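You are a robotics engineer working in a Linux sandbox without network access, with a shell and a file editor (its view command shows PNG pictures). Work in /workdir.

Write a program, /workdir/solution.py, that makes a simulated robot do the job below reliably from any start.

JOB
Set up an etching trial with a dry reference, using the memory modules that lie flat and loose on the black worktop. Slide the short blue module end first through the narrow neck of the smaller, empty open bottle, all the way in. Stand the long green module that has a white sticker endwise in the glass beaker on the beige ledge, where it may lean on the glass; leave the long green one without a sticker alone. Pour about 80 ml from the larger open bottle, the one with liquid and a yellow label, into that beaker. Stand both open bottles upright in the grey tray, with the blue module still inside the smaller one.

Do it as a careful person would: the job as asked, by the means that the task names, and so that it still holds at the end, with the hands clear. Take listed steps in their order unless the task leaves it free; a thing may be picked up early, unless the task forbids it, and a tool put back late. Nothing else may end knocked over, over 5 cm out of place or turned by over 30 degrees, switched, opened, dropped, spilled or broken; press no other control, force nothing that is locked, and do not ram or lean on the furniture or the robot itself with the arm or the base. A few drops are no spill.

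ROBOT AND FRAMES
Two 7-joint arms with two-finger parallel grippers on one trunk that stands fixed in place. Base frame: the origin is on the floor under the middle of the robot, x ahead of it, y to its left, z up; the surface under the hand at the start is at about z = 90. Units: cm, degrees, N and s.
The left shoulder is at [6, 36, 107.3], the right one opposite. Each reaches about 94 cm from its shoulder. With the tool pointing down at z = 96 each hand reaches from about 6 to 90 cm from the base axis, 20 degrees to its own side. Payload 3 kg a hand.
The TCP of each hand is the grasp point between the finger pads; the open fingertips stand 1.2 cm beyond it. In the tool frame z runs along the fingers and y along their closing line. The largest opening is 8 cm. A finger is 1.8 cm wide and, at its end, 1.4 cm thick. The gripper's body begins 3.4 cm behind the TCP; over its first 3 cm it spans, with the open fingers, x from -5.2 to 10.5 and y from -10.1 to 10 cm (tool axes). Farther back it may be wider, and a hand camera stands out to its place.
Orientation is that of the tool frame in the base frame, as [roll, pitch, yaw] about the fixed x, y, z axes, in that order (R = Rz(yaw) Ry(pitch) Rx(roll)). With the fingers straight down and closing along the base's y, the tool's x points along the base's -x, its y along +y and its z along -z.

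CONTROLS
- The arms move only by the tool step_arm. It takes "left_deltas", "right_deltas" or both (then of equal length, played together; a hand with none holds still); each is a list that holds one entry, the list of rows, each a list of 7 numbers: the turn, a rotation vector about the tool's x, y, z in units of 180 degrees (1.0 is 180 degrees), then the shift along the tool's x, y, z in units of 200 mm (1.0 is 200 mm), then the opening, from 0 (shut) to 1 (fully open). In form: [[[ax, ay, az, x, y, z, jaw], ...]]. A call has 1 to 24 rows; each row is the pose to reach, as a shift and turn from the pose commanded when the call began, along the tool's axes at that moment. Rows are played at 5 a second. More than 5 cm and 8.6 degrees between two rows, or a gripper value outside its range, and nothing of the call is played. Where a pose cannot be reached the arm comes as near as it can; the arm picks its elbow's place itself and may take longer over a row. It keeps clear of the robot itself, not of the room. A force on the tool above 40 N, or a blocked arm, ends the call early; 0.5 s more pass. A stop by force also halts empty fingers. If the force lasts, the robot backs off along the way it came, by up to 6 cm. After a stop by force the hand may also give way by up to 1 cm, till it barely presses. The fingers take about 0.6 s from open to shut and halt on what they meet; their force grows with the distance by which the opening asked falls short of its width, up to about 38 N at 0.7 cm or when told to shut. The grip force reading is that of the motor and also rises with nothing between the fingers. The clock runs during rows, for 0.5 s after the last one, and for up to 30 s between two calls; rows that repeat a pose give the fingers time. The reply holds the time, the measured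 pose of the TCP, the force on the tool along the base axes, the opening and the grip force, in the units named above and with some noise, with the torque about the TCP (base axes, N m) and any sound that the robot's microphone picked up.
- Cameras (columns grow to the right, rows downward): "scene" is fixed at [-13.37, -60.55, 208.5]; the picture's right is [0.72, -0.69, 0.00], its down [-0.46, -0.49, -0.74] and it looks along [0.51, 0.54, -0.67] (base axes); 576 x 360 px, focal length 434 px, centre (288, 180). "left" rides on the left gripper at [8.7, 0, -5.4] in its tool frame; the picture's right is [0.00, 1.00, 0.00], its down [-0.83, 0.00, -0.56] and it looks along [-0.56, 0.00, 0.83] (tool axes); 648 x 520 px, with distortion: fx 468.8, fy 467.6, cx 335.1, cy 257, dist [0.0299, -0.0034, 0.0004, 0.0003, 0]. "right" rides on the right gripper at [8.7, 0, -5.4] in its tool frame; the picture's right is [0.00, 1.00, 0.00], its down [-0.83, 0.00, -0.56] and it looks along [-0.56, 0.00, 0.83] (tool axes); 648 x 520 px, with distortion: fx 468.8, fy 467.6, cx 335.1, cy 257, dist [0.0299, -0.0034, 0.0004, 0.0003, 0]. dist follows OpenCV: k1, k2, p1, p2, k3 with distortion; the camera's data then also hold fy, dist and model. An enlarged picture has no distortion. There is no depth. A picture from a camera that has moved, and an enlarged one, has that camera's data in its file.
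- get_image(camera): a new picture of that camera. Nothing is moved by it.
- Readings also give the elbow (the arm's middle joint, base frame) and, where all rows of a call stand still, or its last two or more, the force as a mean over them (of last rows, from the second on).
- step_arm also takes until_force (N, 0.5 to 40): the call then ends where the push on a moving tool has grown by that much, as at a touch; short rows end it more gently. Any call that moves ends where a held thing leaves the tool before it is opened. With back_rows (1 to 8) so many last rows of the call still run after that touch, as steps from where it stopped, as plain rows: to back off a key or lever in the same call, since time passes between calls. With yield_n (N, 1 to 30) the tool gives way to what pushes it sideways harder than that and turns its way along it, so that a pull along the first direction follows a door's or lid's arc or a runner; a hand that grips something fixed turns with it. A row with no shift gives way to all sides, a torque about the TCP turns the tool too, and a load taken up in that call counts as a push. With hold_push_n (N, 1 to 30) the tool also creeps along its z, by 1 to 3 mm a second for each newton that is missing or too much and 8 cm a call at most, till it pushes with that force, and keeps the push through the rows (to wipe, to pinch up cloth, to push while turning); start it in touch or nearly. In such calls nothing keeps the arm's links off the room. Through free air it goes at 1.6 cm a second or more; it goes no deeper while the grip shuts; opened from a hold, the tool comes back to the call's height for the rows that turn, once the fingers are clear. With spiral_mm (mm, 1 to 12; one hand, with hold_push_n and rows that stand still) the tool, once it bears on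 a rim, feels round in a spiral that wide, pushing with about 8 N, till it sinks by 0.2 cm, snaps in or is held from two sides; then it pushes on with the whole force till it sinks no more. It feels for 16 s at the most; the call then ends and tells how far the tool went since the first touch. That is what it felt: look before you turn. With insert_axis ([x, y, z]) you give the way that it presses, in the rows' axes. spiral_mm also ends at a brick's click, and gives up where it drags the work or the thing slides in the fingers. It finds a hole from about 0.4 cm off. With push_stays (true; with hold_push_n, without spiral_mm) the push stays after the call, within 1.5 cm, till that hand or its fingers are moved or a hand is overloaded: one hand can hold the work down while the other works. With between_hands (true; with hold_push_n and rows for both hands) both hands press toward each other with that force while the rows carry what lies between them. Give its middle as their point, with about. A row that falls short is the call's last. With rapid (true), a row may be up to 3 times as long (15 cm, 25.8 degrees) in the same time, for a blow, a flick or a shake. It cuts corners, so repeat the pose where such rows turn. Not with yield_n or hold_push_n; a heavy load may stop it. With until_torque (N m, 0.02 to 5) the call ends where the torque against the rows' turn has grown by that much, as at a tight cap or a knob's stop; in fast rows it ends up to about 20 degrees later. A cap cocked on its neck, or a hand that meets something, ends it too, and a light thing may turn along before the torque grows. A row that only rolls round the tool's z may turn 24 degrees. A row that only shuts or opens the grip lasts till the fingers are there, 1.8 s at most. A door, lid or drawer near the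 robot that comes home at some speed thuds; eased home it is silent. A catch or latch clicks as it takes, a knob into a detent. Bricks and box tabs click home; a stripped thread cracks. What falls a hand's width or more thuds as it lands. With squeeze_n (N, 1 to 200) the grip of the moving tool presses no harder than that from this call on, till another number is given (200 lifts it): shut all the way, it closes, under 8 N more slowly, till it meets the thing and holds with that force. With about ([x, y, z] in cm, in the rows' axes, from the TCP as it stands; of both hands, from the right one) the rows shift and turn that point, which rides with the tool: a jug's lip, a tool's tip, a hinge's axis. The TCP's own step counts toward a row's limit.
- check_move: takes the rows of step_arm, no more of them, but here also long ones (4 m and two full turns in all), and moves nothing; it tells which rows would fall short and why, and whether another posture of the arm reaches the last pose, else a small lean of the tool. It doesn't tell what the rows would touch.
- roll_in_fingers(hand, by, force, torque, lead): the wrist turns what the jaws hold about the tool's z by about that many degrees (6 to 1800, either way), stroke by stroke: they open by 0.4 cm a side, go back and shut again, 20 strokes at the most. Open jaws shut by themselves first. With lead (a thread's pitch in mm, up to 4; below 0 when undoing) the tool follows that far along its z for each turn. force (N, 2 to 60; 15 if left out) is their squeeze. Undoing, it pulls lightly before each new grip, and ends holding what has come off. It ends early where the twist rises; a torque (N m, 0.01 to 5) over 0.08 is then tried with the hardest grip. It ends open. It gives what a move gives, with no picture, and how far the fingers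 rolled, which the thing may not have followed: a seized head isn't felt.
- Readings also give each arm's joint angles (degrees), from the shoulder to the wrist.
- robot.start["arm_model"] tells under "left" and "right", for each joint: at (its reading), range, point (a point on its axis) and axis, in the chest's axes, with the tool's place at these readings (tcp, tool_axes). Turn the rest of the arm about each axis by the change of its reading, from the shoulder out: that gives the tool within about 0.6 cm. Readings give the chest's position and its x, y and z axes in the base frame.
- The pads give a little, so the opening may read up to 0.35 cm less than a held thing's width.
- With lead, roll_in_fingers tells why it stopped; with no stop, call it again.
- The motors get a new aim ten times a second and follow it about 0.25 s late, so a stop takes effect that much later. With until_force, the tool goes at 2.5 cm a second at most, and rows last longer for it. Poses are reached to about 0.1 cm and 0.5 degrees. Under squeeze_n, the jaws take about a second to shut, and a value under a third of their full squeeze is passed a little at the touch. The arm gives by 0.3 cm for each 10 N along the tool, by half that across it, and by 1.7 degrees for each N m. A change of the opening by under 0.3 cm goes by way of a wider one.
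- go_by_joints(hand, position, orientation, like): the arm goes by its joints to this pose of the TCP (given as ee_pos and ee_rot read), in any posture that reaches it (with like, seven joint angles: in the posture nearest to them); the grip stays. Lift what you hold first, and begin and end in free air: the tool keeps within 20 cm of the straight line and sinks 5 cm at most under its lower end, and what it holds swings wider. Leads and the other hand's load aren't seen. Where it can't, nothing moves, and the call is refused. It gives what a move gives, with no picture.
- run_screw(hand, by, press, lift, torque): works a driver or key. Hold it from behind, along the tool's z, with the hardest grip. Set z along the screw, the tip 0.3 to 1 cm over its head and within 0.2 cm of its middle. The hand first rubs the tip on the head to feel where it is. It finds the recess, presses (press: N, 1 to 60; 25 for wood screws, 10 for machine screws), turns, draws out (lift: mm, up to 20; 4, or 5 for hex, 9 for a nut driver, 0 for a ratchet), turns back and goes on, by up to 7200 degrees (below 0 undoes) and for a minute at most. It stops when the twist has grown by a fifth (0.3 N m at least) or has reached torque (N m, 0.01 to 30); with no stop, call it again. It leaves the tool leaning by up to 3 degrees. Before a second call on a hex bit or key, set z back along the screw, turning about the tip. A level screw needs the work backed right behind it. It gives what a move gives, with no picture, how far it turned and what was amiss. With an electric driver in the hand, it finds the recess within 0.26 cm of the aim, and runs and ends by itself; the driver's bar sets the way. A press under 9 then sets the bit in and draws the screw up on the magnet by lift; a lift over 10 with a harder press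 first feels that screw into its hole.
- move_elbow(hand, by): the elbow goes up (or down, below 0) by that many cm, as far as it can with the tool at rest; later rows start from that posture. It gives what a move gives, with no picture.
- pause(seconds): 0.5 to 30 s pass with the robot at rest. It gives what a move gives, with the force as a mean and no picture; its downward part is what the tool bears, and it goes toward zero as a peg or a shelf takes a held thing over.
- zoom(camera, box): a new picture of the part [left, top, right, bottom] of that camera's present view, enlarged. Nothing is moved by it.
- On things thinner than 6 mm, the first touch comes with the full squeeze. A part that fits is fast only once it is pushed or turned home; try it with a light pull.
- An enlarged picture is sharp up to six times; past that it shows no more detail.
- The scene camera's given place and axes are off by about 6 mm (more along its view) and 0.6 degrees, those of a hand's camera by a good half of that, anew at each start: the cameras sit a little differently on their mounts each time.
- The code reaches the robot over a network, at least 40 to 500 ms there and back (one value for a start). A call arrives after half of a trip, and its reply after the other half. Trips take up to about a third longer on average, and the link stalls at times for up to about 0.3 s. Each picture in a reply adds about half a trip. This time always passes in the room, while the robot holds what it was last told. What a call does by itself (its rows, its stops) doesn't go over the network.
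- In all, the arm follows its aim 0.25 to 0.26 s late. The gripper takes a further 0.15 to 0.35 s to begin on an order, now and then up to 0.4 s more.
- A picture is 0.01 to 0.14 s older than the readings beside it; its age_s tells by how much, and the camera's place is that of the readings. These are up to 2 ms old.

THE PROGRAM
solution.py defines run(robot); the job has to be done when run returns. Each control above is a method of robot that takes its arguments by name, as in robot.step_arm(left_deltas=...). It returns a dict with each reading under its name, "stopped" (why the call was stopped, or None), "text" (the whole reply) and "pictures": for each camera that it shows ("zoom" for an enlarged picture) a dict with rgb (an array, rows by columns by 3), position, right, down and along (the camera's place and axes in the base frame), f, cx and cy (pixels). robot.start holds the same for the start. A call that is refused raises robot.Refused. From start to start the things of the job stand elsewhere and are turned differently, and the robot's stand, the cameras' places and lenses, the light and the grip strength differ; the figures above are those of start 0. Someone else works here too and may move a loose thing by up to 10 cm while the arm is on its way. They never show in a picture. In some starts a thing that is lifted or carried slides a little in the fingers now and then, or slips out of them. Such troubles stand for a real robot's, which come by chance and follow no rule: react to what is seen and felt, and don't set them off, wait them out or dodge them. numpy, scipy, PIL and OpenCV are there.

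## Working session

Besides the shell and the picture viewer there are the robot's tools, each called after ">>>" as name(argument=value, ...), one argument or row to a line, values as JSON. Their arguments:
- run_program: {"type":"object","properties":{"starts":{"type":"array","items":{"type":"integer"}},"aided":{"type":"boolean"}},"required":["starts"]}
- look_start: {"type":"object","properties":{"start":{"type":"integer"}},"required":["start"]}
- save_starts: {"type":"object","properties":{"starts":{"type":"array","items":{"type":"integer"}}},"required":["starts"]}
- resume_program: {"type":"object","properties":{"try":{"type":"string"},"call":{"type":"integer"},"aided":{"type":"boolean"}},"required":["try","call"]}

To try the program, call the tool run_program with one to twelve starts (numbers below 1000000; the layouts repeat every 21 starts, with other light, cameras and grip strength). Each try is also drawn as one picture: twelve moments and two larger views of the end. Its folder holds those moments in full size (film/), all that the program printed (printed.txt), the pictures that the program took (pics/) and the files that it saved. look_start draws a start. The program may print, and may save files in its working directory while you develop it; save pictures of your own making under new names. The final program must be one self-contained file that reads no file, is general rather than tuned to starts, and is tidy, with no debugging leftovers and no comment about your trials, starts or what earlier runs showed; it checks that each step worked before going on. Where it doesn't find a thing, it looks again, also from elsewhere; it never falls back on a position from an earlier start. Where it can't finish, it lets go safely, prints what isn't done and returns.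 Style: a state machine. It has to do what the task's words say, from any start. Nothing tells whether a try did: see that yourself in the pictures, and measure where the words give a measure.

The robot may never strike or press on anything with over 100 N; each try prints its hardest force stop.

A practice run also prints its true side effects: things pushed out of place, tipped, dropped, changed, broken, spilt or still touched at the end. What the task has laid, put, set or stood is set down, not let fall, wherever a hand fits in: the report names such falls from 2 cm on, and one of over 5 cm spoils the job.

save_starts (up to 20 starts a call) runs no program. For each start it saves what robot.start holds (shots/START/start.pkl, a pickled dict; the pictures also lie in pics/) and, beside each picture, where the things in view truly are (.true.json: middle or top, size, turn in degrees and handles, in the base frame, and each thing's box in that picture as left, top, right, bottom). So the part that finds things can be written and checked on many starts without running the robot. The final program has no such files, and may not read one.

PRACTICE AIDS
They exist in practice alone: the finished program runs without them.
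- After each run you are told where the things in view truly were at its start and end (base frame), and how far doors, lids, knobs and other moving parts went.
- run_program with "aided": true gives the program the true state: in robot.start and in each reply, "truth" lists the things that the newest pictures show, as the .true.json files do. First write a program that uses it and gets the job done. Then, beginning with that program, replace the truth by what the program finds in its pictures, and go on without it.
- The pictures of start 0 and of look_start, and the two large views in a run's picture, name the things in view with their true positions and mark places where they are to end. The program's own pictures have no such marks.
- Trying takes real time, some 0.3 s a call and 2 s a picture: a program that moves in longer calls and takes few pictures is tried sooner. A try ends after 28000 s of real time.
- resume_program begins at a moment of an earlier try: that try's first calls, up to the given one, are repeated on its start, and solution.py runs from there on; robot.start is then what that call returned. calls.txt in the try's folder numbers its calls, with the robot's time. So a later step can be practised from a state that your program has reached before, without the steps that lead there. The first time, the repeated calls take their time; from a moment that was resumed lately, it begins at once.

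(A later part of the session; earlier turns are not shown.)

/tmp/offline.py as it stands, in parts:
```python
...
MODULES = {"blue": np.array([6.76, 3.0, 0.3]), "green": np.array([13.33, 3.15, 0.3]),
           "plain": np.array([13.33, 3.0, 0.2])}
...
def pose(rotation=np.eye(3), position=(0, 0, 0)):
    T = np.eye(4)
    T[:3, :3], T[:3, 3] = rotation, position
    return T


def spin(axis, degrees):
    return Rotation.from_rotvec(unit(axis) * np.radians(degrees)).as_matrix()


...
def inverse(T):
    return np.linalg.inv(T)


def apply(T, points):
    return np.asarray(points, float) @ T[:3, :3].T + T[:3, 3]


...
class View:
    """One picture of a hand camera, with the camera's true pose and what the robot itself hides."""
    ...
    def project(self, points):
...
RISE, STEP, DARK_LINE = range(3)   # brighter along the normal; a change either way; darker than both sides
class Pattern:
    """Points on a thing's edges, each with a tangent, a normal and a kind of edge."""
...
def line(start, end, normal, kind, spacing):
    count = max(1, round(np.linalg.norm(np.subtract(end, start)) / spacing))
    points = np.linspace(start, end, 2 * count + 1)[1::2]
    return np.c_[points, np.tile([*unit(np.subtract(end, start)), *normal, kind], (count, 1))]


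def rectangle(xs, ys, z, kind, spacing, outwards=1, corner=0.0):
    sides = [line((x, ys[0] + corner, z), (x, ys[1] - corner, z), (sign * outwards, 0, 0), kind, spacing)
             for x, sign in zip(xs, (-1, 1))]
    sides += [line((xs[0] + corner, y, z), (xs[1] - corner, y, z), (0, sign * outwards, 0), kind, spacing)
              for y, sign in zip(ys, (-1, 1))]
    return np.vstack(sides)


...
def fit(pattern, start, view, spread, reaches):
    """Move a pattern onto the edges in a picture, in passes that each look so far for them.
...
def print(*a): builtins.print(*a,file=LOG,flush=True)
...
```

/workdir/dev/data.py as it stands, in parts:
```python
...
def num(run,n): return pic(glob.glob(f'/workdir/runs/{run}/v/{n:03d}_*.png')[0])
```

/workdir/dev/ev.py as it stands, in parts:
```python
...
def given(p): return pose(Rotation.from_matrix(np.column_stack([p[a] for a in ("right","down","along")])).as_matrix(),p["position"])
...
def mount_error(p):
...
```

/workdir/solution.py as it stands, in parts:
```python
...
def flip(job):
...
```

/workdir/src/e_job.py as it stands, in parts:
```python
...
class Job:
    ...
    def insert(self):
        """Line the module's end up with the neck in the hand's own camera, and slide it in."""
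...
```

```bash
cd /workdir; sed -n 300,600p src/e_job.py; cat dev/spy.py; cat dev/ev.py; cat dev/state.py; cat dev/sum.sh
```

```text
    def by_distance(self, point):
        return sorted(self.arms, key=lambda arm: np.linalg.norm(point - arm.chain.shoulder))

    def reach_for(self, options, opening):
        """Bring an arm over the grasp from which the whole step is carried out with most ease."""
        name, choices = self.step.thing, []
        options = [option for option in options
                   if not any(np.less(gap(option.poses[-1], bad), (2, 12)).all() for bad in self.bad_grasps)]
        for arm in self.arms:
            arm.park()
        for arm in self.arms:
            least = np.inf
            for rank, plan in enumerate(islice(arm.plans(options, tool_balls(opening), [name]), 40)):
                if least < plan.cost + 1 + rank / 2:
                    break
                thing = self.room.things.pop(name)
                onward = self.placing_plan(arm, plan.postures[-1], Grip(name, inverse(plan.poses[-1]) @ thing))
                self.room.things[name], arm.claimed = thing, arm.claimed[:0]
                if onward:
                    choices.append((plan.cost + onward.cost, arm, plan))
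                    least = min(least, choices[-1][0])
        for _, arm, plan in sorted(choices, key=lambda choice: choice[0]):
            if arm.start_on(plan):
                arm.asked_opening = opening
                return arm, plan.option
        raise Trouble(f"there is no way to take the {name}")

    def placing_plan(self, arm, posture, grip):
        """The best way to bring a held thing to the step's target while the other hand can watch, or None."""
        target, options = self.step.target, self.placing_options(arm, grip, arm.chain.tool(posture))
        if grip.name in MODULES:
            plans = arm.plans(options, tool_balls(MODULES[grip.name][1], grip), [target])
        else:
            plans = arm.carry_plans(posture, options, grip)
        for plan in islice(plans, 4):
            arm.claim(plan)
            if self.step.use is State.INSERT or any(arm.other.plans(
                    view_options(arm.other, target, self.room.things[target]), arm.other.balls())):
                return plan
        return None

    def approach(self):
        """Plan the held thing's way, bring a module over the target, and aim the other camera. Returns arm and plan."""
        arm = self.holder
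        arm.other.park()
        if arm.grip.name in MODULES:
            arm.rise()
        plan = self.placing_plan(arm, arm.posture, arm.grip)
        if not plan or (arm.grip.name in MODULES and not arm.start_on(plan)):
            self.bad_grasps.append(arm.origin @ inverse(arm.grip.pose))
            self.put_back(arm)
            raise Trouble(f"there is no way to the {self.step.target} with this grasp")
        if self.step.use is not State.INSERT:
            self.observe(arm.other)
        return arm, plan

    def placing_options(self, arm, grip, tool):
        use = self.step.use
        if use is State.INSERT:
            return insertion_options(self.room, grip)
        if use is State.STAND:
            return standing_options(self.room, grip, bearing(self.room.place("beaker") - self.left.chain.shoulder))
        if use is State.POUR:
            return pour_options(self.room, grip, tool)
        return setting_options(grip, tool, tray_spots(self.room, grip.name, arm))

    def carry(self, arm, plan):
        """Carry a bottle while the other hand's camera watches the target. Returns the target's correction."""
        target = self.step.target
        shift = self.watch(arm.other, target)
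        path = densify([arm.T] + plan.poses, 1, 4)[1:]
        for leg in np.array_split(path, int(np.ceil(len(path) / 18))):
            arm.follow([shifted(T, shift) for T in leg], speed=6, turn_rate=20)
            shift = shift + self.watch(arm.other, target)
        return shift

    def set_down(self, arm, poses, opening):
        """Lower what is held till it stands, let go and draw the fingers off."""
        if poses:
            arm.follow(poses, speed=4, until_force=4)
        if not arm.feel(-UP * 3.5, 2.5):
            raise Trouble(f"the {arm.grip.name} found nothing to stand on")
        arm.release(opening)
        arm.follow([shifted(arm.T, UP * 4)], speed=4)

    def let_go(self, arm):
        """Open the fingers that a thing has slipped from; it is expected below them."""
        name, T = arm.grip.name, arm.T @ arm.grip.pose
        arm.grip = None
        if arm.opening > 2:   # a bottle that has slid down may hang by its neck
            arm.feel(UP * (TABLE - T[2, 3]), 2.5)
        arm.set_opening(FULL_OPENING)
        self.room.things[name] = pose(arm.origin[:3, :3], (*T[:2, 3], arm.origin[2, 3]))

    def put_back(self, arm):
        """Set what an arm holds down where it was taken from or, a bottle, on a free spot of the ledge."""
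        if arm.grip.name in MODULES:
            option = arm.go([Option(0, [shifted(arm.origin @ inverse(arm.grip.pose), UP)])])
        else:
            below = (arm.T @ arm.grip.pose)[:3, 3] * (1, 1, 0) + UP * TABLE
            spots = [arm.origin[:3, 3], below] + [below + heading(a) * 10 for a in range(0, 360, 45)]
            spots = [(np.linalg.norm(spot - below) / 10, spot) for spot in spots
                     if 5 < self.room.corner[0] - spot[0] < LEDGE_DEPTH - 5]
            plan = next(arm.carry_plans(arm.posture, setting_options(arm.grip, arm.T, spots), arm.grip), None)
            option = plan and plan.option
            if plan:
                arm.follow(plan.poses, speed=6, turn_rate=20)
        if not option:
            raise Trouble(f"there is no way to put the {arm.grip.name} back")
        self.set_down(arm, option.poses, min(FULL_OPENING, arm.opening + 3))
        arm.rise()

    # ---- states

    def orient(self):
        """Find how each camera sits on its hand, and where the hood is."""
        views = []
        for x, y in ((40, 24), (38, 34), (46, 14), (40, 4)):
            for arm in self.arms:
                if arm.lens is None:
                    calibrate(arm)
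            if all(arm.lens for arm in self.arms):
                views += [take_view(arm) for arm in self.arms]
                corner = find_corner(views)
                if corner is not None:
                    self.room.corner, self.oriented = corner, True
                    return State.SURVEY
            for arm in self.arms:
                self.hover(arm, x, y * arm.outwards)
        raise Trouble("the ledge was not found")

    def survey(self):
        """See where everything is now; search for what the next step needs."""
        if self.holder:
            self.search(self.step.target)
            return self.step.use
        names = {"tray", *GLASS, self.step.thing} | ({"plain"} if self.step.thing == "green" else set())
        for name in self.note_all(names, self.overview()):
            if name in (self.step.thing, self.step.target) or (name in GLASS and name not in self.room.things):
                self.search(name)
        return self.step.pick

    def pick_module(self):
        name = self.step.thing
        module, options = self.room.things[name], []
        for end, tilt in product((1, -1), range(25, 51, 5)):
            grasp = module_grasp(name, module, end, tilt)
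            cost = abs(tilt - 45) / 10 + crowding(self.room, grasp)
            options.append(Option(cost, [shifted(grasp, UP * 10), grasp], (end, tilt)))
        arm, option = self.reach_for(options, MODULE_OPENING)
        for height in (3, 0.6):
            self.look_again(name, take_view(arm))
            arm.follow([shifted(module_grasp(name, self.room.things[name], *option.note), UP * height)])
        if not arm.feel(-UP * 1.4, 2.0, 0.04):
            raise Trouble(f"nothing was felt beside the {name} module")
        arm.take(name, MODULES[name][1])
        arm.follow([shifted(arm.T, UP * 2)], speed=2)
        arm.grip = find_in_hand(arm, take_view(arm))
        return self.step.use

    def insert(self):
        """Line the module's end up with the neck in the hand's own camera, and slide it in."""
        arm, (_, option, *_) = self.approach()
        arm.follow(option.poses[:1])
        for height in (1.0,) + (0.5,) * 9:
            view = take_view(arm)
            arm.grip = find_in_hand(arm, view)
            self.look_again("sample", view, find_neck)
            aim = end_down(arm.grip, self.room.place("sample") + UP * (GLASS["sample"].height + height), option.note)
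            error = (aim - arm.T)[:3, 3] @ (arm.T @ arm.grip.pose)[:3, :3]
            print("  error", error, gap(aim, arm.T)[1])
            if (np.abs(error) < (0.2, 0.06, 0.2)).all() and gap(aim, arm.T)[1] < 2:
                arm.feel(-UP * 5.8, 1.5, 0.06)
                if aim[2, 3] - arm.T[2, 3] > 4.2:
                    break
                arm.follow([shifted(arm.T, UP * (aim - arm.T)[2, 3])], speed=3)
            else:
                arm.follow([aim], speed=3)
        else:
            raise Trouble("the blue module does not go through the neck")
        arm.release(MODULE_OPENING)
        arm.follow([shifted(arm.T, UP * 3)], speed=3)
        self.see_standing(arm)
        del self.room.things["blue"]
        return self.step_done()

    def stand(self):
        """Lower the module onto the beaker's floor, already leaning, while the other hand watches the beaker."""
        arm, plan = self.approach()
        way, shift = [T @ arm.grip.pose for T in plan.option.poses], np.zeros(3)
        for leg in (way[:1], way[1:2], way[2:]):
            arm.grip = find_in_hand(arm, take_view(arm))
            shift = shift + self.watch(arm.other, "beaker")
            arm.follow([shifted(T, shift) @ inverse(arm.grip.pose) for T in leg], speed=4, until_force=4)
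        self.set_down(arm, [], MODULE_OPENING)
        self.see_standing(arm)
        return self.step_done()

    def pick_bottle(self):
        name, to_pour = self.step.thing, self.step.use is State.POUR
        arm, option = self.reach_for(bottle_grasps(name, self.room.place(name), to_pour), FULL_OPENING)
        arm.follow(option.poses[:1])
        shift = self.look_again(name, take_view(arm))
        arm.follow([shifted(option.poses[1], shift)], speed=4)
        shift = shift + self.look_again(name, take_view(arm))
        arm.follow([shifted(T, shift) for T in option.poses[1:]], speed=4, until_force=4)
        arm.take(name, 2 * (GLASS[name].radius if to_pour else GLASS[name].neck))
        arm.follow([shifted(arm.T, UP * 2)], speed=2)
        arm.check_grip()
        return self.step.use

    def pour(self):
        """Tilt in steps, and weigh after each what has left the bottle."""
        if self.full_weight is None:
            self.full_weight = np.mean([self.holder.weigh(30) for _ in range(2)])
        arm, plan = self.approach()
        self.carry(arm, plan)

        def tilted(*tilts):
            return [pour_pose(arm.grip, self.room.place("beaker"), *plan.option.note, tilt) for tilt in tilts]

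        try:
            arm.follow(tilted(0, 30, 50, 70), speed=6, turn_rate=15)
            self.watch(arm.other, "beaker")
            tilt = 86.5
            while tilt < 98:
                arm.follow(tilted(tilt), turn_rate=8)
                arm.weigh(5)
                self.poured = (self.full_weight - arm.weigh(30)) / NEWTONS_PER_ML
                print(f"At {tilt:.1f} degrees {self.poured:.0f} ml have been poured.")
                close_view(arm.other, "beaker", self.room.things["beaker"], 6)
                if self.poured > POUR_ML - 6:
                    break
                tilt += min(POUR_ML - self.poured, 45) / ML_PER_DEGREE
        finally:
            arm.follow(tilted(80, 70, 50, 30, 0), speed=8, turn_rate=20)
        if self.poured <= POUR_ML - 6:
            raise Trouble(f"only {self.poured:.0f} ml came out")
        return self.step_done()

    def stow(self):
        name = self.step.thing
        arm, plan = self.approach()
        shift = self.carry(arm, plan)
        self.set_down(arm, [shifted(T, shift) for T in plan.option.poses], FULL_OPENING)
        arm.rise()
        self.look_again(name, take_view(arm))
        if not in_tray(self.room, name):
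            raise Trouble(f"the {name} bottle does not stand in the tray")
        return self.step_done()

    def check(self):
        """With the hands clear, see that it all still holds."""
        for name in self.note_all({"tray", *GLASS}, self.overview()):
            self.search(name)
        self.todo = [step for step in STEPS if step.use is State.STOW and not in_tray(self.room, step.thing)]
        if self.todo:
            raise Trouble("a bottle is no longer in the tray")
        print("The job is done.")
        return State.DONE

    def recover(self):
        """Open a hand that has lost its load, get the hands up, and look anew."""
        for arm in self.arms:
            if arm.has_lost_grip():
                self.let_go(arm)
            arm.rise()
        if self.troubles[len(self.todo)] >= TRIES:
            return State.GIVE_UP
        if not self.oriented:
            return State.ORIENT
        return State.SURVEY if self.todo else State.CHECK

    def give_up(self):
        try:
            if self.holder:
                self.put_back(self.holder)
        except Trouble as trouble:
            print(f"The hand could not be emptied: {trouble}")
        print("Not done:", "; ".join(step.words for step in self.todo) or "the last check")
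        return State.DONE


def run(robot):
    Job(robot).run()


import pickle, time, sys, builtins, traceback, os
OFFLINE='solution.py' not in sys._getframe().f_code.co_filename
LOG=sys.stdout if OFFLINE else open('log.txt','w')
def print(*a): builtins.print(*a,file=LOG,flush=True)
np.set_printoptions(precision=2, suppress=True, linewidth=200)
SPY=None; JOB=None; STATE=['']
class Spy:
    def __init__(s, robot): s.r=robot; s.start=robot.start; s.Refused=robot.Refused; s.n=0; s.truth={}; s.note(robot.start); s.t0=time.time()
    def note(s,r):
        t=r.get('truth') or []
        if isinstance(t,dict): t=t['things']
        for x in t:
            if 'centre' in x and 'size' in x:
                n=x['name']
                if n=='memory module':
                    if x['size'][1]<3.1:
                        if x['tilt']<45: s.truth['plain']=x
                        continue
                    if x['tilt']==90 and x['yaw']==-116: continue
                s.truth[n]=x
    def __getattr__(s,name):
        def f(**k):
            t=time.time(); s.n+=1
            try: r=getattr(s.r,name)(**k)
            except s.Refused as e:
                s.n-=1; print('  REFUSED',name,k.get('hand'),np.round(k.get('position',0),1),np.round(k.get('like',0)),e); raise
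            s.note(r)
            h='left' if ('left_deltas' in k or k.get('hand')=='left') else 'right'
            ex={a:b for a,b in k.items() if a not in('left_deltas','right_deltas','position','orientation','like','hand')}
            if name=='pause': print(' ',s.n,name,ex,'t',r['clock'],'L',r['left_mean force'],r['left_opening'],'R',r['right_mean force'],r['right_opening'],'real %.1f'%(time.time()-t))
            elif 'clock' in r: print(' ',s.n,name[:4],h[0],ex or '','t',r['clock'],'STOP '+r['stopped'] if r['stopped'] else '',r[h+'_ee_pos'],'F',r[h+'_contact_force'],'open',r[h+'_opening'],'q',np.round(r[h+'_joint angles']).astype(int).tolist(),'dev %.0f'%np.abs(np.subtract(k['like'],r[h+'_joint angles'])).max() if 'like' in k else '',[l for l in r['text'].split('\n') if 'sound' in l or 'hear' in l or 'short' in l] or '')
            else:
                side=k['camera']; arm=getattr(JOB,side); STATE[1:]=[name[0]]; p=dict(r['pictures'][side if name=='get_image' else 'zoom'])
                if not OFFLINE:
                    p.update(T={a.side:a.T for a in JOB.arms},q={a.side:a.posture for a in JOB.arms},side=side,opening=arm.opening,truth=dict(s.truth),state=STATE[0],
                         grips={a.side:a.grip and tuple(a.grip) for a in JOB.arms},things=dict(JOB.room.things),corner=JOB.room.corner,left=len(JOB.todo),mount=arm.mount_error)
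                    os.makedirs('v',exist_ok=True); fn='v/%03d_%s_%s%s'%(s.n,STATE[0],side[0],'z'*(name=='zoom')); cv2.imwrite(fn+'.png',p.pop('rgb')[...,::-1]); pickle.dump(p,open(fn+'.pkl','wb'))
                print(' ',s.n,name,side)
            return r
        return f
def snap(arm): return arm.robot.get_image(camera=arm.side)
def _wrap(name):
    f=getattr(Job,name)
    def g(self):
        STATE[0]=name; print('==',name,'real %.0f'%(time.time()-SPY.t0)); return f(self)
    setattr(Job,name,g)
for _s in State:
    if _s is not State.DONE: _wrap(_s.name.lower())
def run(robot):
    global SPY,JOB
    SPY=Spy(robot); JOB=Job(SPY)
    try: JOB.run()
    except Exception: print(traceback.format_exc())
    print('END real %.0f'%(time.time()-SPY.t0))
import sys,glob,pickle,json,time; sys.path.insert(0,'/workdir/dev')
src=''.join(open('/workdir/'+f).read() for f in 'src/a_core.py src/b_arm.py src/c_move.py src/d_eye.py'.split())
open('/tmp/eye_all.py','w').write(src); exec(compile(src,'/tmp/eye_all.py','exec'))
from data import pic,num
from mont import mont
np.set_printoptions(precision=2, suppress=True, linewidth=200)
NAMES=dict(blue='laptop memory module',green='memory module',sample='sample bottle',etchant='etchant bottle',beaker='lab beaker',tray="laptop tray",plain="plain")
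def given(p): return pose(Rotation.from_matrix(np.column_stack([p[a] for a in ("right","down","along")])).as_matrix(),p["position"])
def draw(view,pats,scale=1,crop=None):
    im=cv2.resize(view.rgb[...,::-1],None,fx=scale,fy=scale,interpolation=cv2.INTER_CUBIC); allp=[]
    for pat,T in pats:
        uv=(view.project(apply(T,pat.points))+.5)*scale; allp.append(uv)
        for u in uv: cv2.circle(im,(int(u[0]*16-8),int(u[1]*16-8)),16,(0,0,255),-1,cv2.LINE_AA,4)
    if crop:
        c=np.vstack(allp).mean(0).astype(int); im=cv2.getRectSubPix(im,(crop,crop),(float(c[0]),float(c[1])))
    return im
import re,os
_cal={}
def mount_error(p):
    run=re.search(r'runs/([^/]+)',p['file']).group(1); side=side_of(p); key=(run.split('_')[1],side)
    if key not in _cal:
        if 'mount' in p and np.abs(p['mount']-np.eye(4)).max()>0: return p['mount']
        n=key[0][5:]; f=f'/workdir/shots/{n}/start.pkl'
        v=View(pickle.load(open(f,'rb'))['pictures'][side],np.eye(4)); P=finger_pattern()
        m=max((fit(P,pose(position=(0,0,z)),v,[.3,.3,.5,.35,.35,.35],(.7,.4,.2,.1,.06)) for z in (-1,-.5,0,.5,1)),key=lambda m:m.score)
        _cal[key]=inverse(m.pose)
    return _cal[key]
def side_of(p): return p.get('side') or min(p['T'],key=lambda s:np.linalg.norm(p['T'][s][:3,3]-p['position']))
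_start=pickle.load(open('/workdir/shots/0/start.pkl','rb'))
class FA:
    def __init__(s,p,side):
        s.T=p['T'][side]; s.opening=p['opening'] if side==side_of(p) else 8; s.chain=Chain(_start,side); s.side=side
        s.posture=p['q'][side] if 'q' in p else np.array([0,0,0,10,0,0,0.]); g=p.get('grips',{}).get(side); s.grip=g and Grip(*g)
    def balls(s): return tool_balls(s.opening,s.grip)
def arm_of(p):
    side=side_of(p); a=FA(p,side); a.other=FA(p,'left' if side=='right' else 'right'); return a
def view(p,own=True): return View(p,given(p)@mount_error(p),hiding_balls(arm_of(p)))
def true_pose(p,name):
    t=p['truth'][NAMES[name]]; c=np.array(t['centre'],float)
    if name in GLASS:
        b=heading(t['yaw'])*0
        if name=='beaker': c=c-heading(t['yaw'])*(-0.13)*0
        return pose(position=[c[0],c[1],t['foot_top_z'][0]])
    if name=='tray': return pose(spin(UP,t['yaw']),[c[0],c[1],TABLE])
    return pose(spin(UP,t['yaw']+(180 if name in("green","plain") else 0)),c)
def true_corner(p): return np.array(p['truth']['column stand']['centre'][:2])-[98.9,21.9]+[63.2,-43.5]
"""Restore a Job from a logged picture, on the kinematic fake."""
import sys,pickle,glob; sys.path.insert(0,'/workdir/dev')
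import numpy as np
from t1 import load
from fake import Fake
def job_at(run,n,q=None):
    p=pickle.load(open(glob.glob(f'/workdir/runs/{run}/v/{n:03d}_*.pkl')[0],'rb'))
    ns=load(); f=Fake(ns,int(run.split('start')[1])%21)
    spy=ns['SPY']=ns['Spy'](f); job=ns['JOB']=ns['Job'](spy)
    f.q={h:np.array(v,float) for h,v in {**p['q'],**(q or {})}.items()}
    job.room.corner=p['corner']; job.room.things=dict(p['things']); job.oriented=True
    job.todo=list(ns['STEPS'][5-p['left']:])
    for a in job.arms:
        g=p['grips'][a.side]; a.grip=g and ns['Grip'](*g); a.lens=True
        if g: f.open[a.side]=p['opening'] if p['side']==a.side else 3; a.asked_opening=0; a.held_opening=f.open[a.side]
        a.read(f.reply())
    ns['find']=lambda name,views,room: room.things.get(name)
    ns['find_near']=lambda name,view,room: room.things[name]
    return ns,job
#!/bin/sh
# usage: sum.sh RUN : the non-routine lines of each log
for d in /workdir/runs/$1_start*; do echo "#### $d"; grep -v -E '^  [0-9]+ |^  (near|still|find|module|error)|^== |^Done' $d/log.txt | cut -c1-150; echo "   low:" $(awk '/^  near/ && $3<0.62 {printf "%s:%s ", $2, $3} /^  module/ && $2<0.85 {printf "module:%s ", $2}' $d/log.txt); done
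```

```bash
cd /workdir; cat solution.py | tail -90; ls runs/021_start113 runs/021_start113/v runs/021_start122/v; cat runs/021_start113/log.txt | cut -c1-220 | tail -60
```

```text
def run(robot):
    Job(robot).run()


import pickle, time, sys, builtins, traceback, os
OFFLINE='solution.py' not in sys._getframe().f_code.co_filename
LOG=sys.stdout if OFFLINE else open('log.txt','w')
def print(*a): builtins.print(*a,file=LOG,flush=True)
np.set_printoptions(precision=2, suppress=True, linewidth=200)
SPY=None; JOB=None; STATE=['']
class Spy:
    def __init__(s, robot): s.r=robot; s.start=robot.start; s.Refused=robot.Refused; s.n=0; s.truth={}; s.note(robot.start); s.t0=time.time()
    def note(s,r):
        t=r.get('truth') or []
        if isinstance(t,dict): t=t['things']
        for x in t:
            if 'centre' in x and 'size' in x:
                n=x['name']
                if n=='memory module':
                    if x['size'][1]<3.1:
                        if x['tilt']<45: s.truth['plain']=x
                        continue
                    if x['tilt']==90 and x['yaw']==-116: continue
                s.truth[n]=x
    def __getattr__(s,name):
        def f(**k):
            t=time.time(); s.n+=1
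            try: r=getattr(s.r,name)(**k)
            except s.Refused as e:
                s.n-=1; print('  REFUSED',name,k.get('hand'),np.round(k.get('position',0),1),np.round(k.get('like',0)),e); raise
            s.note(r)
            h='left' if ('left_deltas' in k or k.get('hand')=='left') else 'right'
            ex={a:b for a,b in k.items() if a not in('left_deltas','right_deltas','position','orientation','like','hand')}
            if name=='pause': print(' ',s.n,name,ex,'t',r['clock'],'L',r['left_mean force'],r['left_opening'],'R',r['right_mean force'],r['right_opening'],'real %.1f'%(time.time()-t))
            elif 'clock' in r: print(' ',s.n,name[:4],h[0],ex or '','t',r['clock'],'STOP '+r['stopped'] if r['stopped'] else '',r[h+'_ee_pos'],'F',r[h+'_contact_force'],'open',r[h+'_opening'],'q',np.round(r[h+'_joint angles']).astype(int).tolist(),'dev %.0f'%np.abs(np.subtract(k['like'],r[h+'_joint angles'])).max() if 'like' in k else '',[l for l in r['text'].split('\n') if 'sound' in l or 'hear' in l or 'short' in l] or '')
            else:
                side=k['camera']; arm=getattr(JOB,side); STATE[1:]=[name[0]]; p=dict(r['pictures'][side if name=='get_image' else 'zoom'])
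                if not OFFLINE:
                    p.update(T={a.side:a.T for a in JOB.arms},q={a.side:a.posture for a in JOB.arms},side=side,opening=arm.opening,truth=dict(s.truth),state=STATE[0],
                         grips={a.side:a.grip and tuple(a.grip) for a in JOB.arms},things=dict(JOB.room.things),corner=JOB.room.corner,left=len(JOB.todo),mount=arm.mount_error)
                    os.makedirs('v',exist_ok=True); fn='v/%03d_%s_%s%s'%(s.n,STATE[0],side[0],'z'*(name=='zoom')); cv2.imwrite(fn+'.png',p.pop('rgb')[...,::-1]); pickle.dump(p,open(fn+'.pkl','wb'))
                print(' ',s.n,name,side)
            return r
        return f
def snap(arm): return arm.robot.get_image(camera=arm.side)
def _wrap(name):
    f=getattr(Job,name)
    def g(self):
        STATE[0]=name; print('==',name,'real %.0f'%(time.time()-SPY.t0)); return f(self)
    setattr(Job,name,g)
for _s in State:
    if _s is not State.DONE: _wrap(_s.name.lower())
def run(robot):
    global SPY,JOB
    SPY=Spy(robot); JOB=Job(SPY)
    try: JOB.run()
    except Exception: print(traceback.format_exc())
    print('END real %.0f'%(time.time()-SPY.t0))

def flip(job):
    arm=job.holder; name=arm.grip.name; arm.rise(); other=arm.other
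    o=arm.go([Option(0,[end_down(arm.grip,np.array([38.,0,112]),f)]) for f in (75,90,105,255,270,285)])
    arm.grip=find_in_hand(arm,take_view(arm)); arm.claimed=arm.claimed[:0]
    M=arm.T@arm.grip.pose; c=M[:3,3]
    opts=[Option(r/30+abs(t)/40,[camera_at(c+slope(bearing(-M[:3,2])+t,r)*d,c,roll)]) for r in (10,20,30) for t in (0,-20,20) for d in (28,36) for roll in range(0,360,90)]
    print('BACK',other.go(opts) is not None); take_view(other,c,MODULES[name][0]/2+1)
    other.park()
    spots=[np.r_[job.room.corner+(dx,dy),TABLE] for dx in ((-8,-16,-24) if name=='blue' else (-2,2,6)) for dy in range(20,50,4)]
    spots.sort(key=lambda s:-job.room.clearance((s+UP*5)[None,None],np.ones(1))[0]*0-min(np.linalg.norm(s[:2]-T[:2,3]) for T in job.room.things.values()))
    options=[Option(k/2+h/3+(30-abs(lean))/10,[end_down(arm.grip,spot+UP*h,f,lean)]) for k,spot in enumerate(spots[:4]) for h in (1,3,5) for f in range(0,360,30) for lean in (-30,-20,20,30)]
    options=[o for o in options if (o.poses[0]@arm.grip.pose)[2,2]<-0.1]
    o=arm.go(options); arm.follow(o.poses); arm.release(8); arm.weigh(2); arm.rise()
    spot=job.room.place(name)*(1,1,0)+UP*TABLE
    job.room.things[name]=pose(position=spot)
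    views=[]
    for k in range(2):
        arm.go(view_options(arm,name,job.room.things[name],views)); views.append(take_view(arm)); take_view(arm,spot,12)
    print('TRUTH',SPY.truth.get('laptop memory module' if name=='blue' else 'memory module'))

def run(robot):
    global SPY,JOB
    SPY=Spy(robot); JOB=job=Job(SPY)
    try:
        job.orient()
        for k in range(2):
            job.survey(); job.pick_module(); flip(job); job.todo.pop(0)
        job.overview()
    except Exception: print(traceback.format_exc())
runs/021_start113:
calls.txt
film
film.png
log.txt
pics
printed.txt
solution.py
v

runs/021_start113/v:
001_orient_l.pkl
001_orient_l.png
002_orient_r.pkl
002_orient_r.png
003_orient_l.pkl
003_orient_l.png
004_orient_r.pkl
004_orient_r.png
008_survey_r.pkl
008_survey_r.png
009_survey_l.pkl
009_survey_l.png
010_survey_rz.pkl
010_survey_rz.png
011_survey_lz.pkl
011_survey_lz.png
012_survey_lz.pkl
012_survey_lz.png
013_survey_rz.pkl
013_survey_rz.png
014_survey_rz.pkl
014_survey_rz.png
022_pick_module_l.pkl
022_pick_module_l.png
024_pick_module_l.pkl
024_pick_module_l.png
029_pick_module_l.pkl
029_pick_module_l.png
033_pick_module_l.pkl
033_pick_module_l.png
037_pick_module_rz.pkl
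037_pick_module_rz.png
047_pick_module_l.pkl
047_pick_module_l.png
048_pick_module_lz.pkl
048_pick_module_lz.png
050_pick_module_l.pkl
050_pick_module_l.png
051_pick_module_lz.pkl
051_pick_module_lz.png
057_survey_l.pkl
057_survey_l.png
058_survey_r.pkl
058_survey_r.png
059_survey_rz.pkl
059_survey_rz.png
060_survey_rz.pkl
060_survey_rz.png
069_pick_module_r.pkl
069_pick_module_r.png
071_pick_module_r.pkl
071_pick_module_r.png
076_pick_module_r.pkl
076_pick_module_r.png
080_pick_module_r.pkl
080_pick_module_r.png
083_pick_module_lz.pkl
083_pick_module_lz.png
094_pick_module_r.pkl
094_pick_module_r.png
095_pick_module_rz.pkl
095_pick_module_rz.png
098_pick_module_r.pkl
098_pick_module_r.png
099_pick_module_rz.pkl
099_pick_module_rz.png
104_pick_module_r.pkl
104_pick_module_r.png
105_pick_module_l.pkl
105_pick_module_l.png

runs/021_start122/v:
001_orient_l.pkl
001_orient_l.png
002_orient_r.pkl
002_orient_r.png
003_orient_l.pkl
003_orient_l.png
004_orient_r.pkl
004_orient_r.png
009_survey_r.pkl
009_survey_r.png
010_survey_l.pkl
010_survey_l.png
011_survey_lz.pkl
011_survey_lz.png
012_survey_lz.pkl
012_survey_lz.png
013_survey_lz.pkl
013_survey_lz.png
014_survey_rz.pkl
014_survey_rz.png
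015_survey_rz.pkl
015_survey_rz.png
023_pick_module_l.pkl
023_pick_module_l.png
025_pick_module_l.pkl
025_pick_module_l.png
030_pick_module_l.pkl
030_pick_module_l.png
034_pick_module_l.pkl
034_pick_module_l.png
036_pick_module_rz.pkl
036_pick_module_rz.png
047_pick_module_l.pkl
047_pick_module_l.png
048_pick_module_lz.pkl
048_pick_module_lz.png
050_pick_module_l.pkl
050_pick_module_l.png
051_pick_module_lz.pkl
051_pick_module_lz.png
057_survey_l.pkl
057_survey_l.png
058_survey_r.pkl
058_survey_r.png
059_survey_rz.pkl
059_survey_rz.png
060_survey_rz.pkl
060_survey_rz.png
068_pick_module_l.pkl
068_pick_module_l.png
070_pick_module_l.pkl
070_pick_module_l.png
075_pick_module_l.pkl
075_pick_module_l.png
080_pick_module_l.pkl
080_pick_module_l.png
083_pick_module_rz.pkl
083_pick_module_rz.png
094_pick_module_l.pkl
094_pick_module_l.png
095_pick_module_lz.pkl
095_pick_module_lz.png
098_pick_module_l.pkl
098_pick_module_l.png
099_pick_module_lz.pkl
099_pick_module_lz.png
106_pick_module_l.pkl
106_pick_module_l.png
107_pick_module_r.pkl
107_pick_module_r.png
  still tray 0.91 0.02
  still beaker 0.81 0.02
  still etchant 0.85 0.01
  still sample 0.85 0.02
  59 zoom right
  find green 0.97 0.98 [64.77  1.35]
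  60 zoom right
  find plain 1.00 0.99 [68.27  3.69]
== pick_module real 266
  61 go_b l  t 137.9  [52.79, 41.56, 129.24] F [1.1, 0.2, 0.6] open 7.99 q [28, 2, -33, 82, -5, 117, -34] dev 2 
  62 go_b l  t 140.2  [32.97, 68.22, 127.36] F [0.7, -0.1, -0.7] open 7.99 q [-13, -28, -28, 113, -12, 92, -83] dev 0 
  63 go_b r  t 142.3  [40.55, -22.41, 152.38] F [0.1, 0.8, -0.2] open 7.99 q [26, -42, 4, 109, -25, 69, -107] dev 0 
  64 go_b r  t 144.9  [36.78, -66.23, 158.84] F [0.1, -0.3, -0.8] open 7.99 q [1, -40, -25, 97, -20, 59, -72] dev 1 
  65 go_b r  t 147.6  [33.03, -68.16, 127.37] F [0.1, 0.2, -0.3] open 7.99 q [-30, -25, -15, 113, -6, 91, -44] dev 0 
  66 go_b r  t 159.1  [26.28, -36.48, 130.47] F [-0.2, 0.3, 0.2] open 7.99 q [-4, -38, 8, 118, -8, 131, -41] dev 0 
  67 go_b r  t 161.6  [48.21, -17.3, 120.5] F [0.0, 0.4, -0.8] open 7.99 q [16, -14, -3, 115, 26, 88, 20] dev 0 
  68 go_b r  t 164.1  [63.74, -4.37, 107.38] F [-0.2, 0.1, 0.4] open 7.99 q [32, 10, -10, 113, 59, 45, 83] dev 5 
  69 get_image right
  near green 0.94 [-0.02 -0.04 -0.02]
  70 step r  t 167.7  [63.8, -4.42, 94.84] F [-1.3, 0.4, 0.8] open 4.6 q [33, 22, -10, 114, 73, 41, 66]  
  71 get_image right
  near green 0.95 [-0.01  0.01 -0.03]
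  72 step r  t 170.6  [63.75, -4.32, 92.29] F [0.6, 0.3, -0.2] open 4.6 q [32, 25, -9, 113, 75, 40, 64]  
  73 step r {'until_force': 2.0} t 175.9 STOP stopped in row 22 (right hand): the force on the tool changed by as much as was asked; the commanded pose now lies on the row's line, as far along as the tool got [63.8, -4.3
  74 step r  t 177.8  [63.78, -4.33, 91.54] F [-0.7, -0.4, -0.2] open 3.08 q [32, 26, -9, 113, 76, 40, 63]  
  75 step r  t 179.9  [63.76, -4.3, 93.56] F [-0.3, 0.0, -1.1] open 3.08 q [33, 23, -10, 114, 74, 40, 65]  
  76 get_image right
  module 0.95 [ 0.08 -0.02 -0.06] [-1.64 -0.72 -0.18]
  77 step r  t 183.1  [63.9, -4.32, 108.42] F [1.1, 0.3, -0.2] open 3.08 q [34, 10, -12, 112, 57, 47, 85]  
  78 go_b r  t 186.4  [51.78, -1.1, 118.4] F [-0.8, -0.3, -0.4] open 3.08 q [37, -8, -9, 121, 52, 56, 0] dev 3 
  79 go_b r  t 189.4  [38.27, -1.21, 124.58] F [0.4, 0.9, 0.9] open 3.08 q [35, -26, -1, 130, 46, 66, -85] dev 1 
  80 get_image right
  module 0.97 [ 0.03 -0.02  0.03] [ 0.14  0.15 -0.06]
  81 go_b l  t 192.1  [36.53, 43.13, 118.34] F [0.5, -0.5, -0.3] open 7.99 q [-10, -27, -22, 132, 28, 106, -44] dev 0 
  82 go_b l  t 194.1  [34.55, 26.65, 121.33] F [0.7, 0.2, -0.6] open 7.99 q [-5, -27, -18, 151, 69, 119, -5] dev 1 
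BACK True
  83 zoom left
  84 go_b l  t 196.7  [37.05, 43.57, 118.18] F [1.1, 0.3, -0.4] open 7.99 q [-12, -26, -20, 132, 30, 105, -45] dev 1 
  85 go_b l  t 198.8  [32.98, 68.15, 127.31] F [0.1, 0.6, 0.3] open 7.99 q [-20, -26, -22, 113, -10, 91, -86] dev 1 
  86 go_b r  t 203.7  [49.51, -3.72, 126.26] F [0.1, 0.0, -1.7] open 3.08 q [-4, -29, 29, 132, 81, 46, -92] dev 1 
  87 go_b r  t 205.8  [59.78, -17.01, 117.74] F [1.1, 0.3, -0.3] open 3.08 q [-42, -30, 59, 134, 114, 25, -97] dev 0 
  88 step r  t 208.1  [59.91, -16.89, 104.3] F [0.3, 0.7, 0.1] open 3.08 q [-63, -27, 82, 138, 142, 31, -125]  
  89 step r  t 210.1  [59.91, -16.88, 104.33] F [-0.6, 0.1, -0.1] open 8.02 q [-62, -27, 82, 138, 142, 31, -125]  
  90 pause {'seconds': 2} t 212.9 L [0.05, 0.12, -0.03] 7.99 R [-0.17, -0.11, 0.07] 8.02 real 3.1
  91 step r  t 214.9  [59.66, -17.01, 113.95] F [-0.6, -0.1, 0.0] open 8.02 q [-45, -28, 64, 136, 123, 24, -107]  
  92 go_b r  t 218.4  [63.21, -11.93, 122.53] F [0.8, -0.1, 0.9] open 8.02 q [-24, -10, 40, 119, 63, 41, -135] dev 2 
  93 go_b r  t 220.8  [68.56, -21.05, 115.95] F [-0.6, 0.3, -0.9] open 8.02 q [-10, 7, 23, 102, 5, 57, -164] dev 2 
  94 get_image right
  95 zoom right
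  96 go_b r  t 223.7  [62.24, -9.2, 118.79] F [0.3, -1.4, 0.5] open 8.02 q [-1, 1, 30, 106, -14, 57, -165] dev 4 
  97 go_b r  t 225.4  [64.22, -5.64, 115.3] F [0.5, 0.2, -0.1] open 8.02 q [12, 13, 26, 95, -36, 70, -140] dev 1 
  98 get_image right
  99 zoom right
TRUTH {'name': 'memory module', 'centre': [55.8, -19.5, 90.4], 'size': [13.3, 3.2, 0.3], 'yaw': -141.0, 'tilt': 177, 'foot_top_z': [90.0, 90.9]}
  100 go_b r  t 228.2  [52.64, -8.75, 130.13] F [-0.1, 0.5, -0.4] open 8.02 q [24, -13, 14, 107, -28, 72, -140] dev 1 
  101 go_b r  t 230.2  [40.35, -16.2, 138.78] F [-0.4, -0.6, 0.0] open 8.02 q [37, -40, 1, 119, -21, 74, -140] dev 0 
  102 go_b l  t 233.3  [46.34, 51.48, 127.43] F [0.4, -0.2, -0.4] open 7.99 q [7, -7, -27, 93, 0, 115, -34] dev 1 
  103 go_b l  t 236.0  [48.66, 27.72, 132.71] F [0.6, 0.6, 0.4] open 7.99 q [34, 8, -29, 69, 9, 138, 7] dev 2 
  104 get_image right
  105 get_image left
```

```bash
cd /workdir; cat dev/mont.py dev/data.py; grep TRUTH runs/021_*/log.txt; python - <<'E'
import cv2,numpy as np
fs=['021_start113/v/037_pick_module_rz','021_start122/v/036_pick_module_rz','021_start113/v/083_pick_module_lz','021_start122/v/083_pick_module_rz','021_start113/v/048_pick_module_lz','021_start122/v/048_pick_module_lz','021_start113/v/095_pick_module_rz','021_start122/v/095_pick_module_lz']
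ims=[cv2.resize(cv2.imread('runs/'+f+'.png'),(486,390)) for f in fs]
cv2.imwrite('viz/flip.png',np.vstack([np.hstack(ims[:4]),np.hstack(ims[4:])]))
E
```

```text
import cv2,numpy as np,sys
def mont(files,cols,out,scale=1.0,labels=None):
    ims=[cv2.imread(f) if isinstance(f,str) else f for f in files]
    h=max(i.shape[0] for i in ims); w=max(i.shape[1] for i in ims)
    rows=(len(ims)+cols-1)//cols
    M=np.zeros((rows*h,cols*w,3),np.uint8)
    for k,i in enumerate(ims):
        i=i.copy()
        if labels: cv2.putText(i,str(labels[k]),(5,20),0,0.7,(0,0,255),2)
        M[k//cols*h:k//cols*h+i.shape[0],k%cols*w:k%cols*w+i.shape[1]]=i
    if scale!=1: M=cv2.resize(M,None,fx=scale,fy=scale,interpolation=cv2.INTER_AREA if scale<1 else cv2.INTER_CUBIC)
    cv2.imwrite(out,M)
if __name__=='__main__':
    for c in ['left','right','scene']:
        for j,r in enumerate([range(0,6),range(6,12),range(12,18),range(18,24)]):
            mont([f'shots/{s}/pics/000_{c}.png' for s in r],3,f'viz/{c}{j}.png',1,list(r))
import glob,pickle,cv2,numpy as np
def pic(f):
    f=f[:-4] if f.endswith(('.png','.pkl')) else f
    p=pickle.load(open(f+'.pkl','rb'))
    if 'rgb' not in p: p['rgb']=cv2.imread(f+'.png')[...,::-1].copy()
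    p['file']=f; return p
def num(run,n): return pic(glob.glob(f'/workdir/runs/{run}/v/{n:03d}_*.png')[0])
runs/021_start113/log.txt:TRUTH {'name': 'laptop memory module', 'centre': [41.9, -6.2, 90.2], 'size': [6.8, 3.0, 0.3], 'yaw': 173.0, 'tilt': 180, 'foot_top_z': [90.0, 90.3]}
runs/021_start113/log.txt:TRUTH {'name': 'memory module', 'centre': [55.8, -19.5, 90.4], 'size': [13.3, 3.2, 0.3], 'yaw': -141.0, 'tilt': 177, 'foot_top_z': [90.0, 90.9]}
runs/021_start122/log.txt:TRUTH {'name': 'laptop memory module', 'centre': [41.8, -14.4, 90.2], 'size': [6.8, 3.0, 0.3], 'yaw': -179.0, 'tilt': 180, 'foot_top_z': [90.0, 90.3]}
runs/021_start122/log.txt:TRUTH {'name': 'memory module', 'centre': [56.6, -3.0, 90.4], 'size': [13.3, 3.2, 0.3], 'yaw': 120.0, 'tilt': 176, 'foot_top_z': [90.0, 90.9]}
```

View /workdir/viz/flip.png

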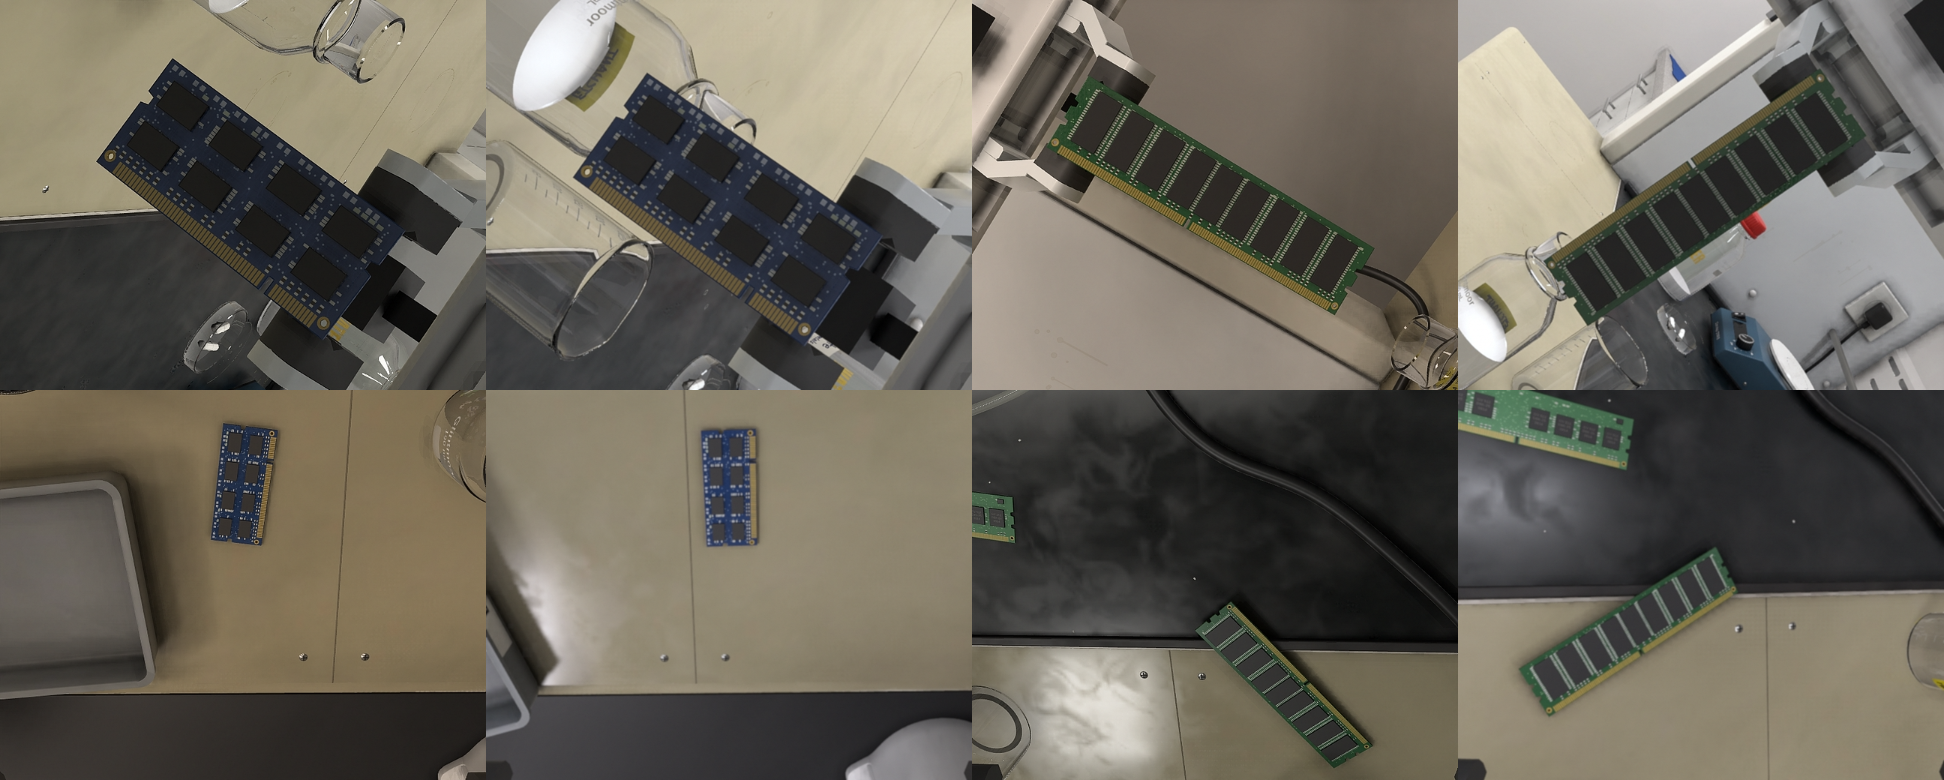

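```bash
cd /workdir; cat > /tmp/unwrap.py <<'E'
import sys; sys.path.insert(0,'dev')
from ev import *
out=[]
for run,n,name in (('021_start113',37,'blue'),('021_start122',36,'blue'),('021_start113',83,'green'),('021_start122',83,'green')):
    p=num(run,n); side=p['side']; o='left' if side=='right' else 'right'
    v=View(p,given(p)@mount_error(p))
    T=p['T'][o]@p['grips'][o][1]@pose(spin((0,1,0),180))
    L,W,t=MODULES[name]
    pat=Pattern([rectangle((-L/2,L/2),(-W/2,W/2),0.04,STEP,0.2)],0.05,0.3)
    m=fit(pat,T,v,(0.5,0.5,0.5,1,1,2),(0.4,0.25,0.15,0.1,0.05)); T2=m.pose
    print(m.score,(inverse(T)@T2)[:3,3])
    s=100
    xs,ys=np.meshgrid(np.arange(-7.5,7.5,1/s),np.arange(2,-2,-1/s))
    P=apply(T2,np.dstack([xs,ys,np.full(xs.shape,0.15)]))
    im=cv2.remap(p['rgb'][...,::-1].copy(),v.project(P).astype(np.float32),None,cv2.INTER_CUBIC)
    im=(255*(im/255.)**0.6).astype(np.uint8)
    for x in range(-7,8):
        cv2.line(im,(int((x+7.5)*s),0),(int((x+7.5)*s),20),(0,0,255),1); cv2.putText(im,str(x),(int((x+7.5)*s)+2,18),0,.5,(0,0,255),1)
    for y in (-1,0,1): cv2.line(im,(0,int((2-y)*s)),(30,int((2-y)*s)),(0,0,255),1)
    out.append(im)
cv2.imwrite('viz/backs.png',np.vstack(out))
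E
OMP_NUM_THREADS=1 timeout 200 python /tmp/unwrap.py
```

```text
0.9814110580755739 [-0.01  0.03 -0.06]
0.9793023089973294 [ 0.   -0.15 -0.1 ]
0.9609906300004706 [0.03 0.17 0.42]
0.9572967161615211 [-0.06 -0.05  0.18]
```

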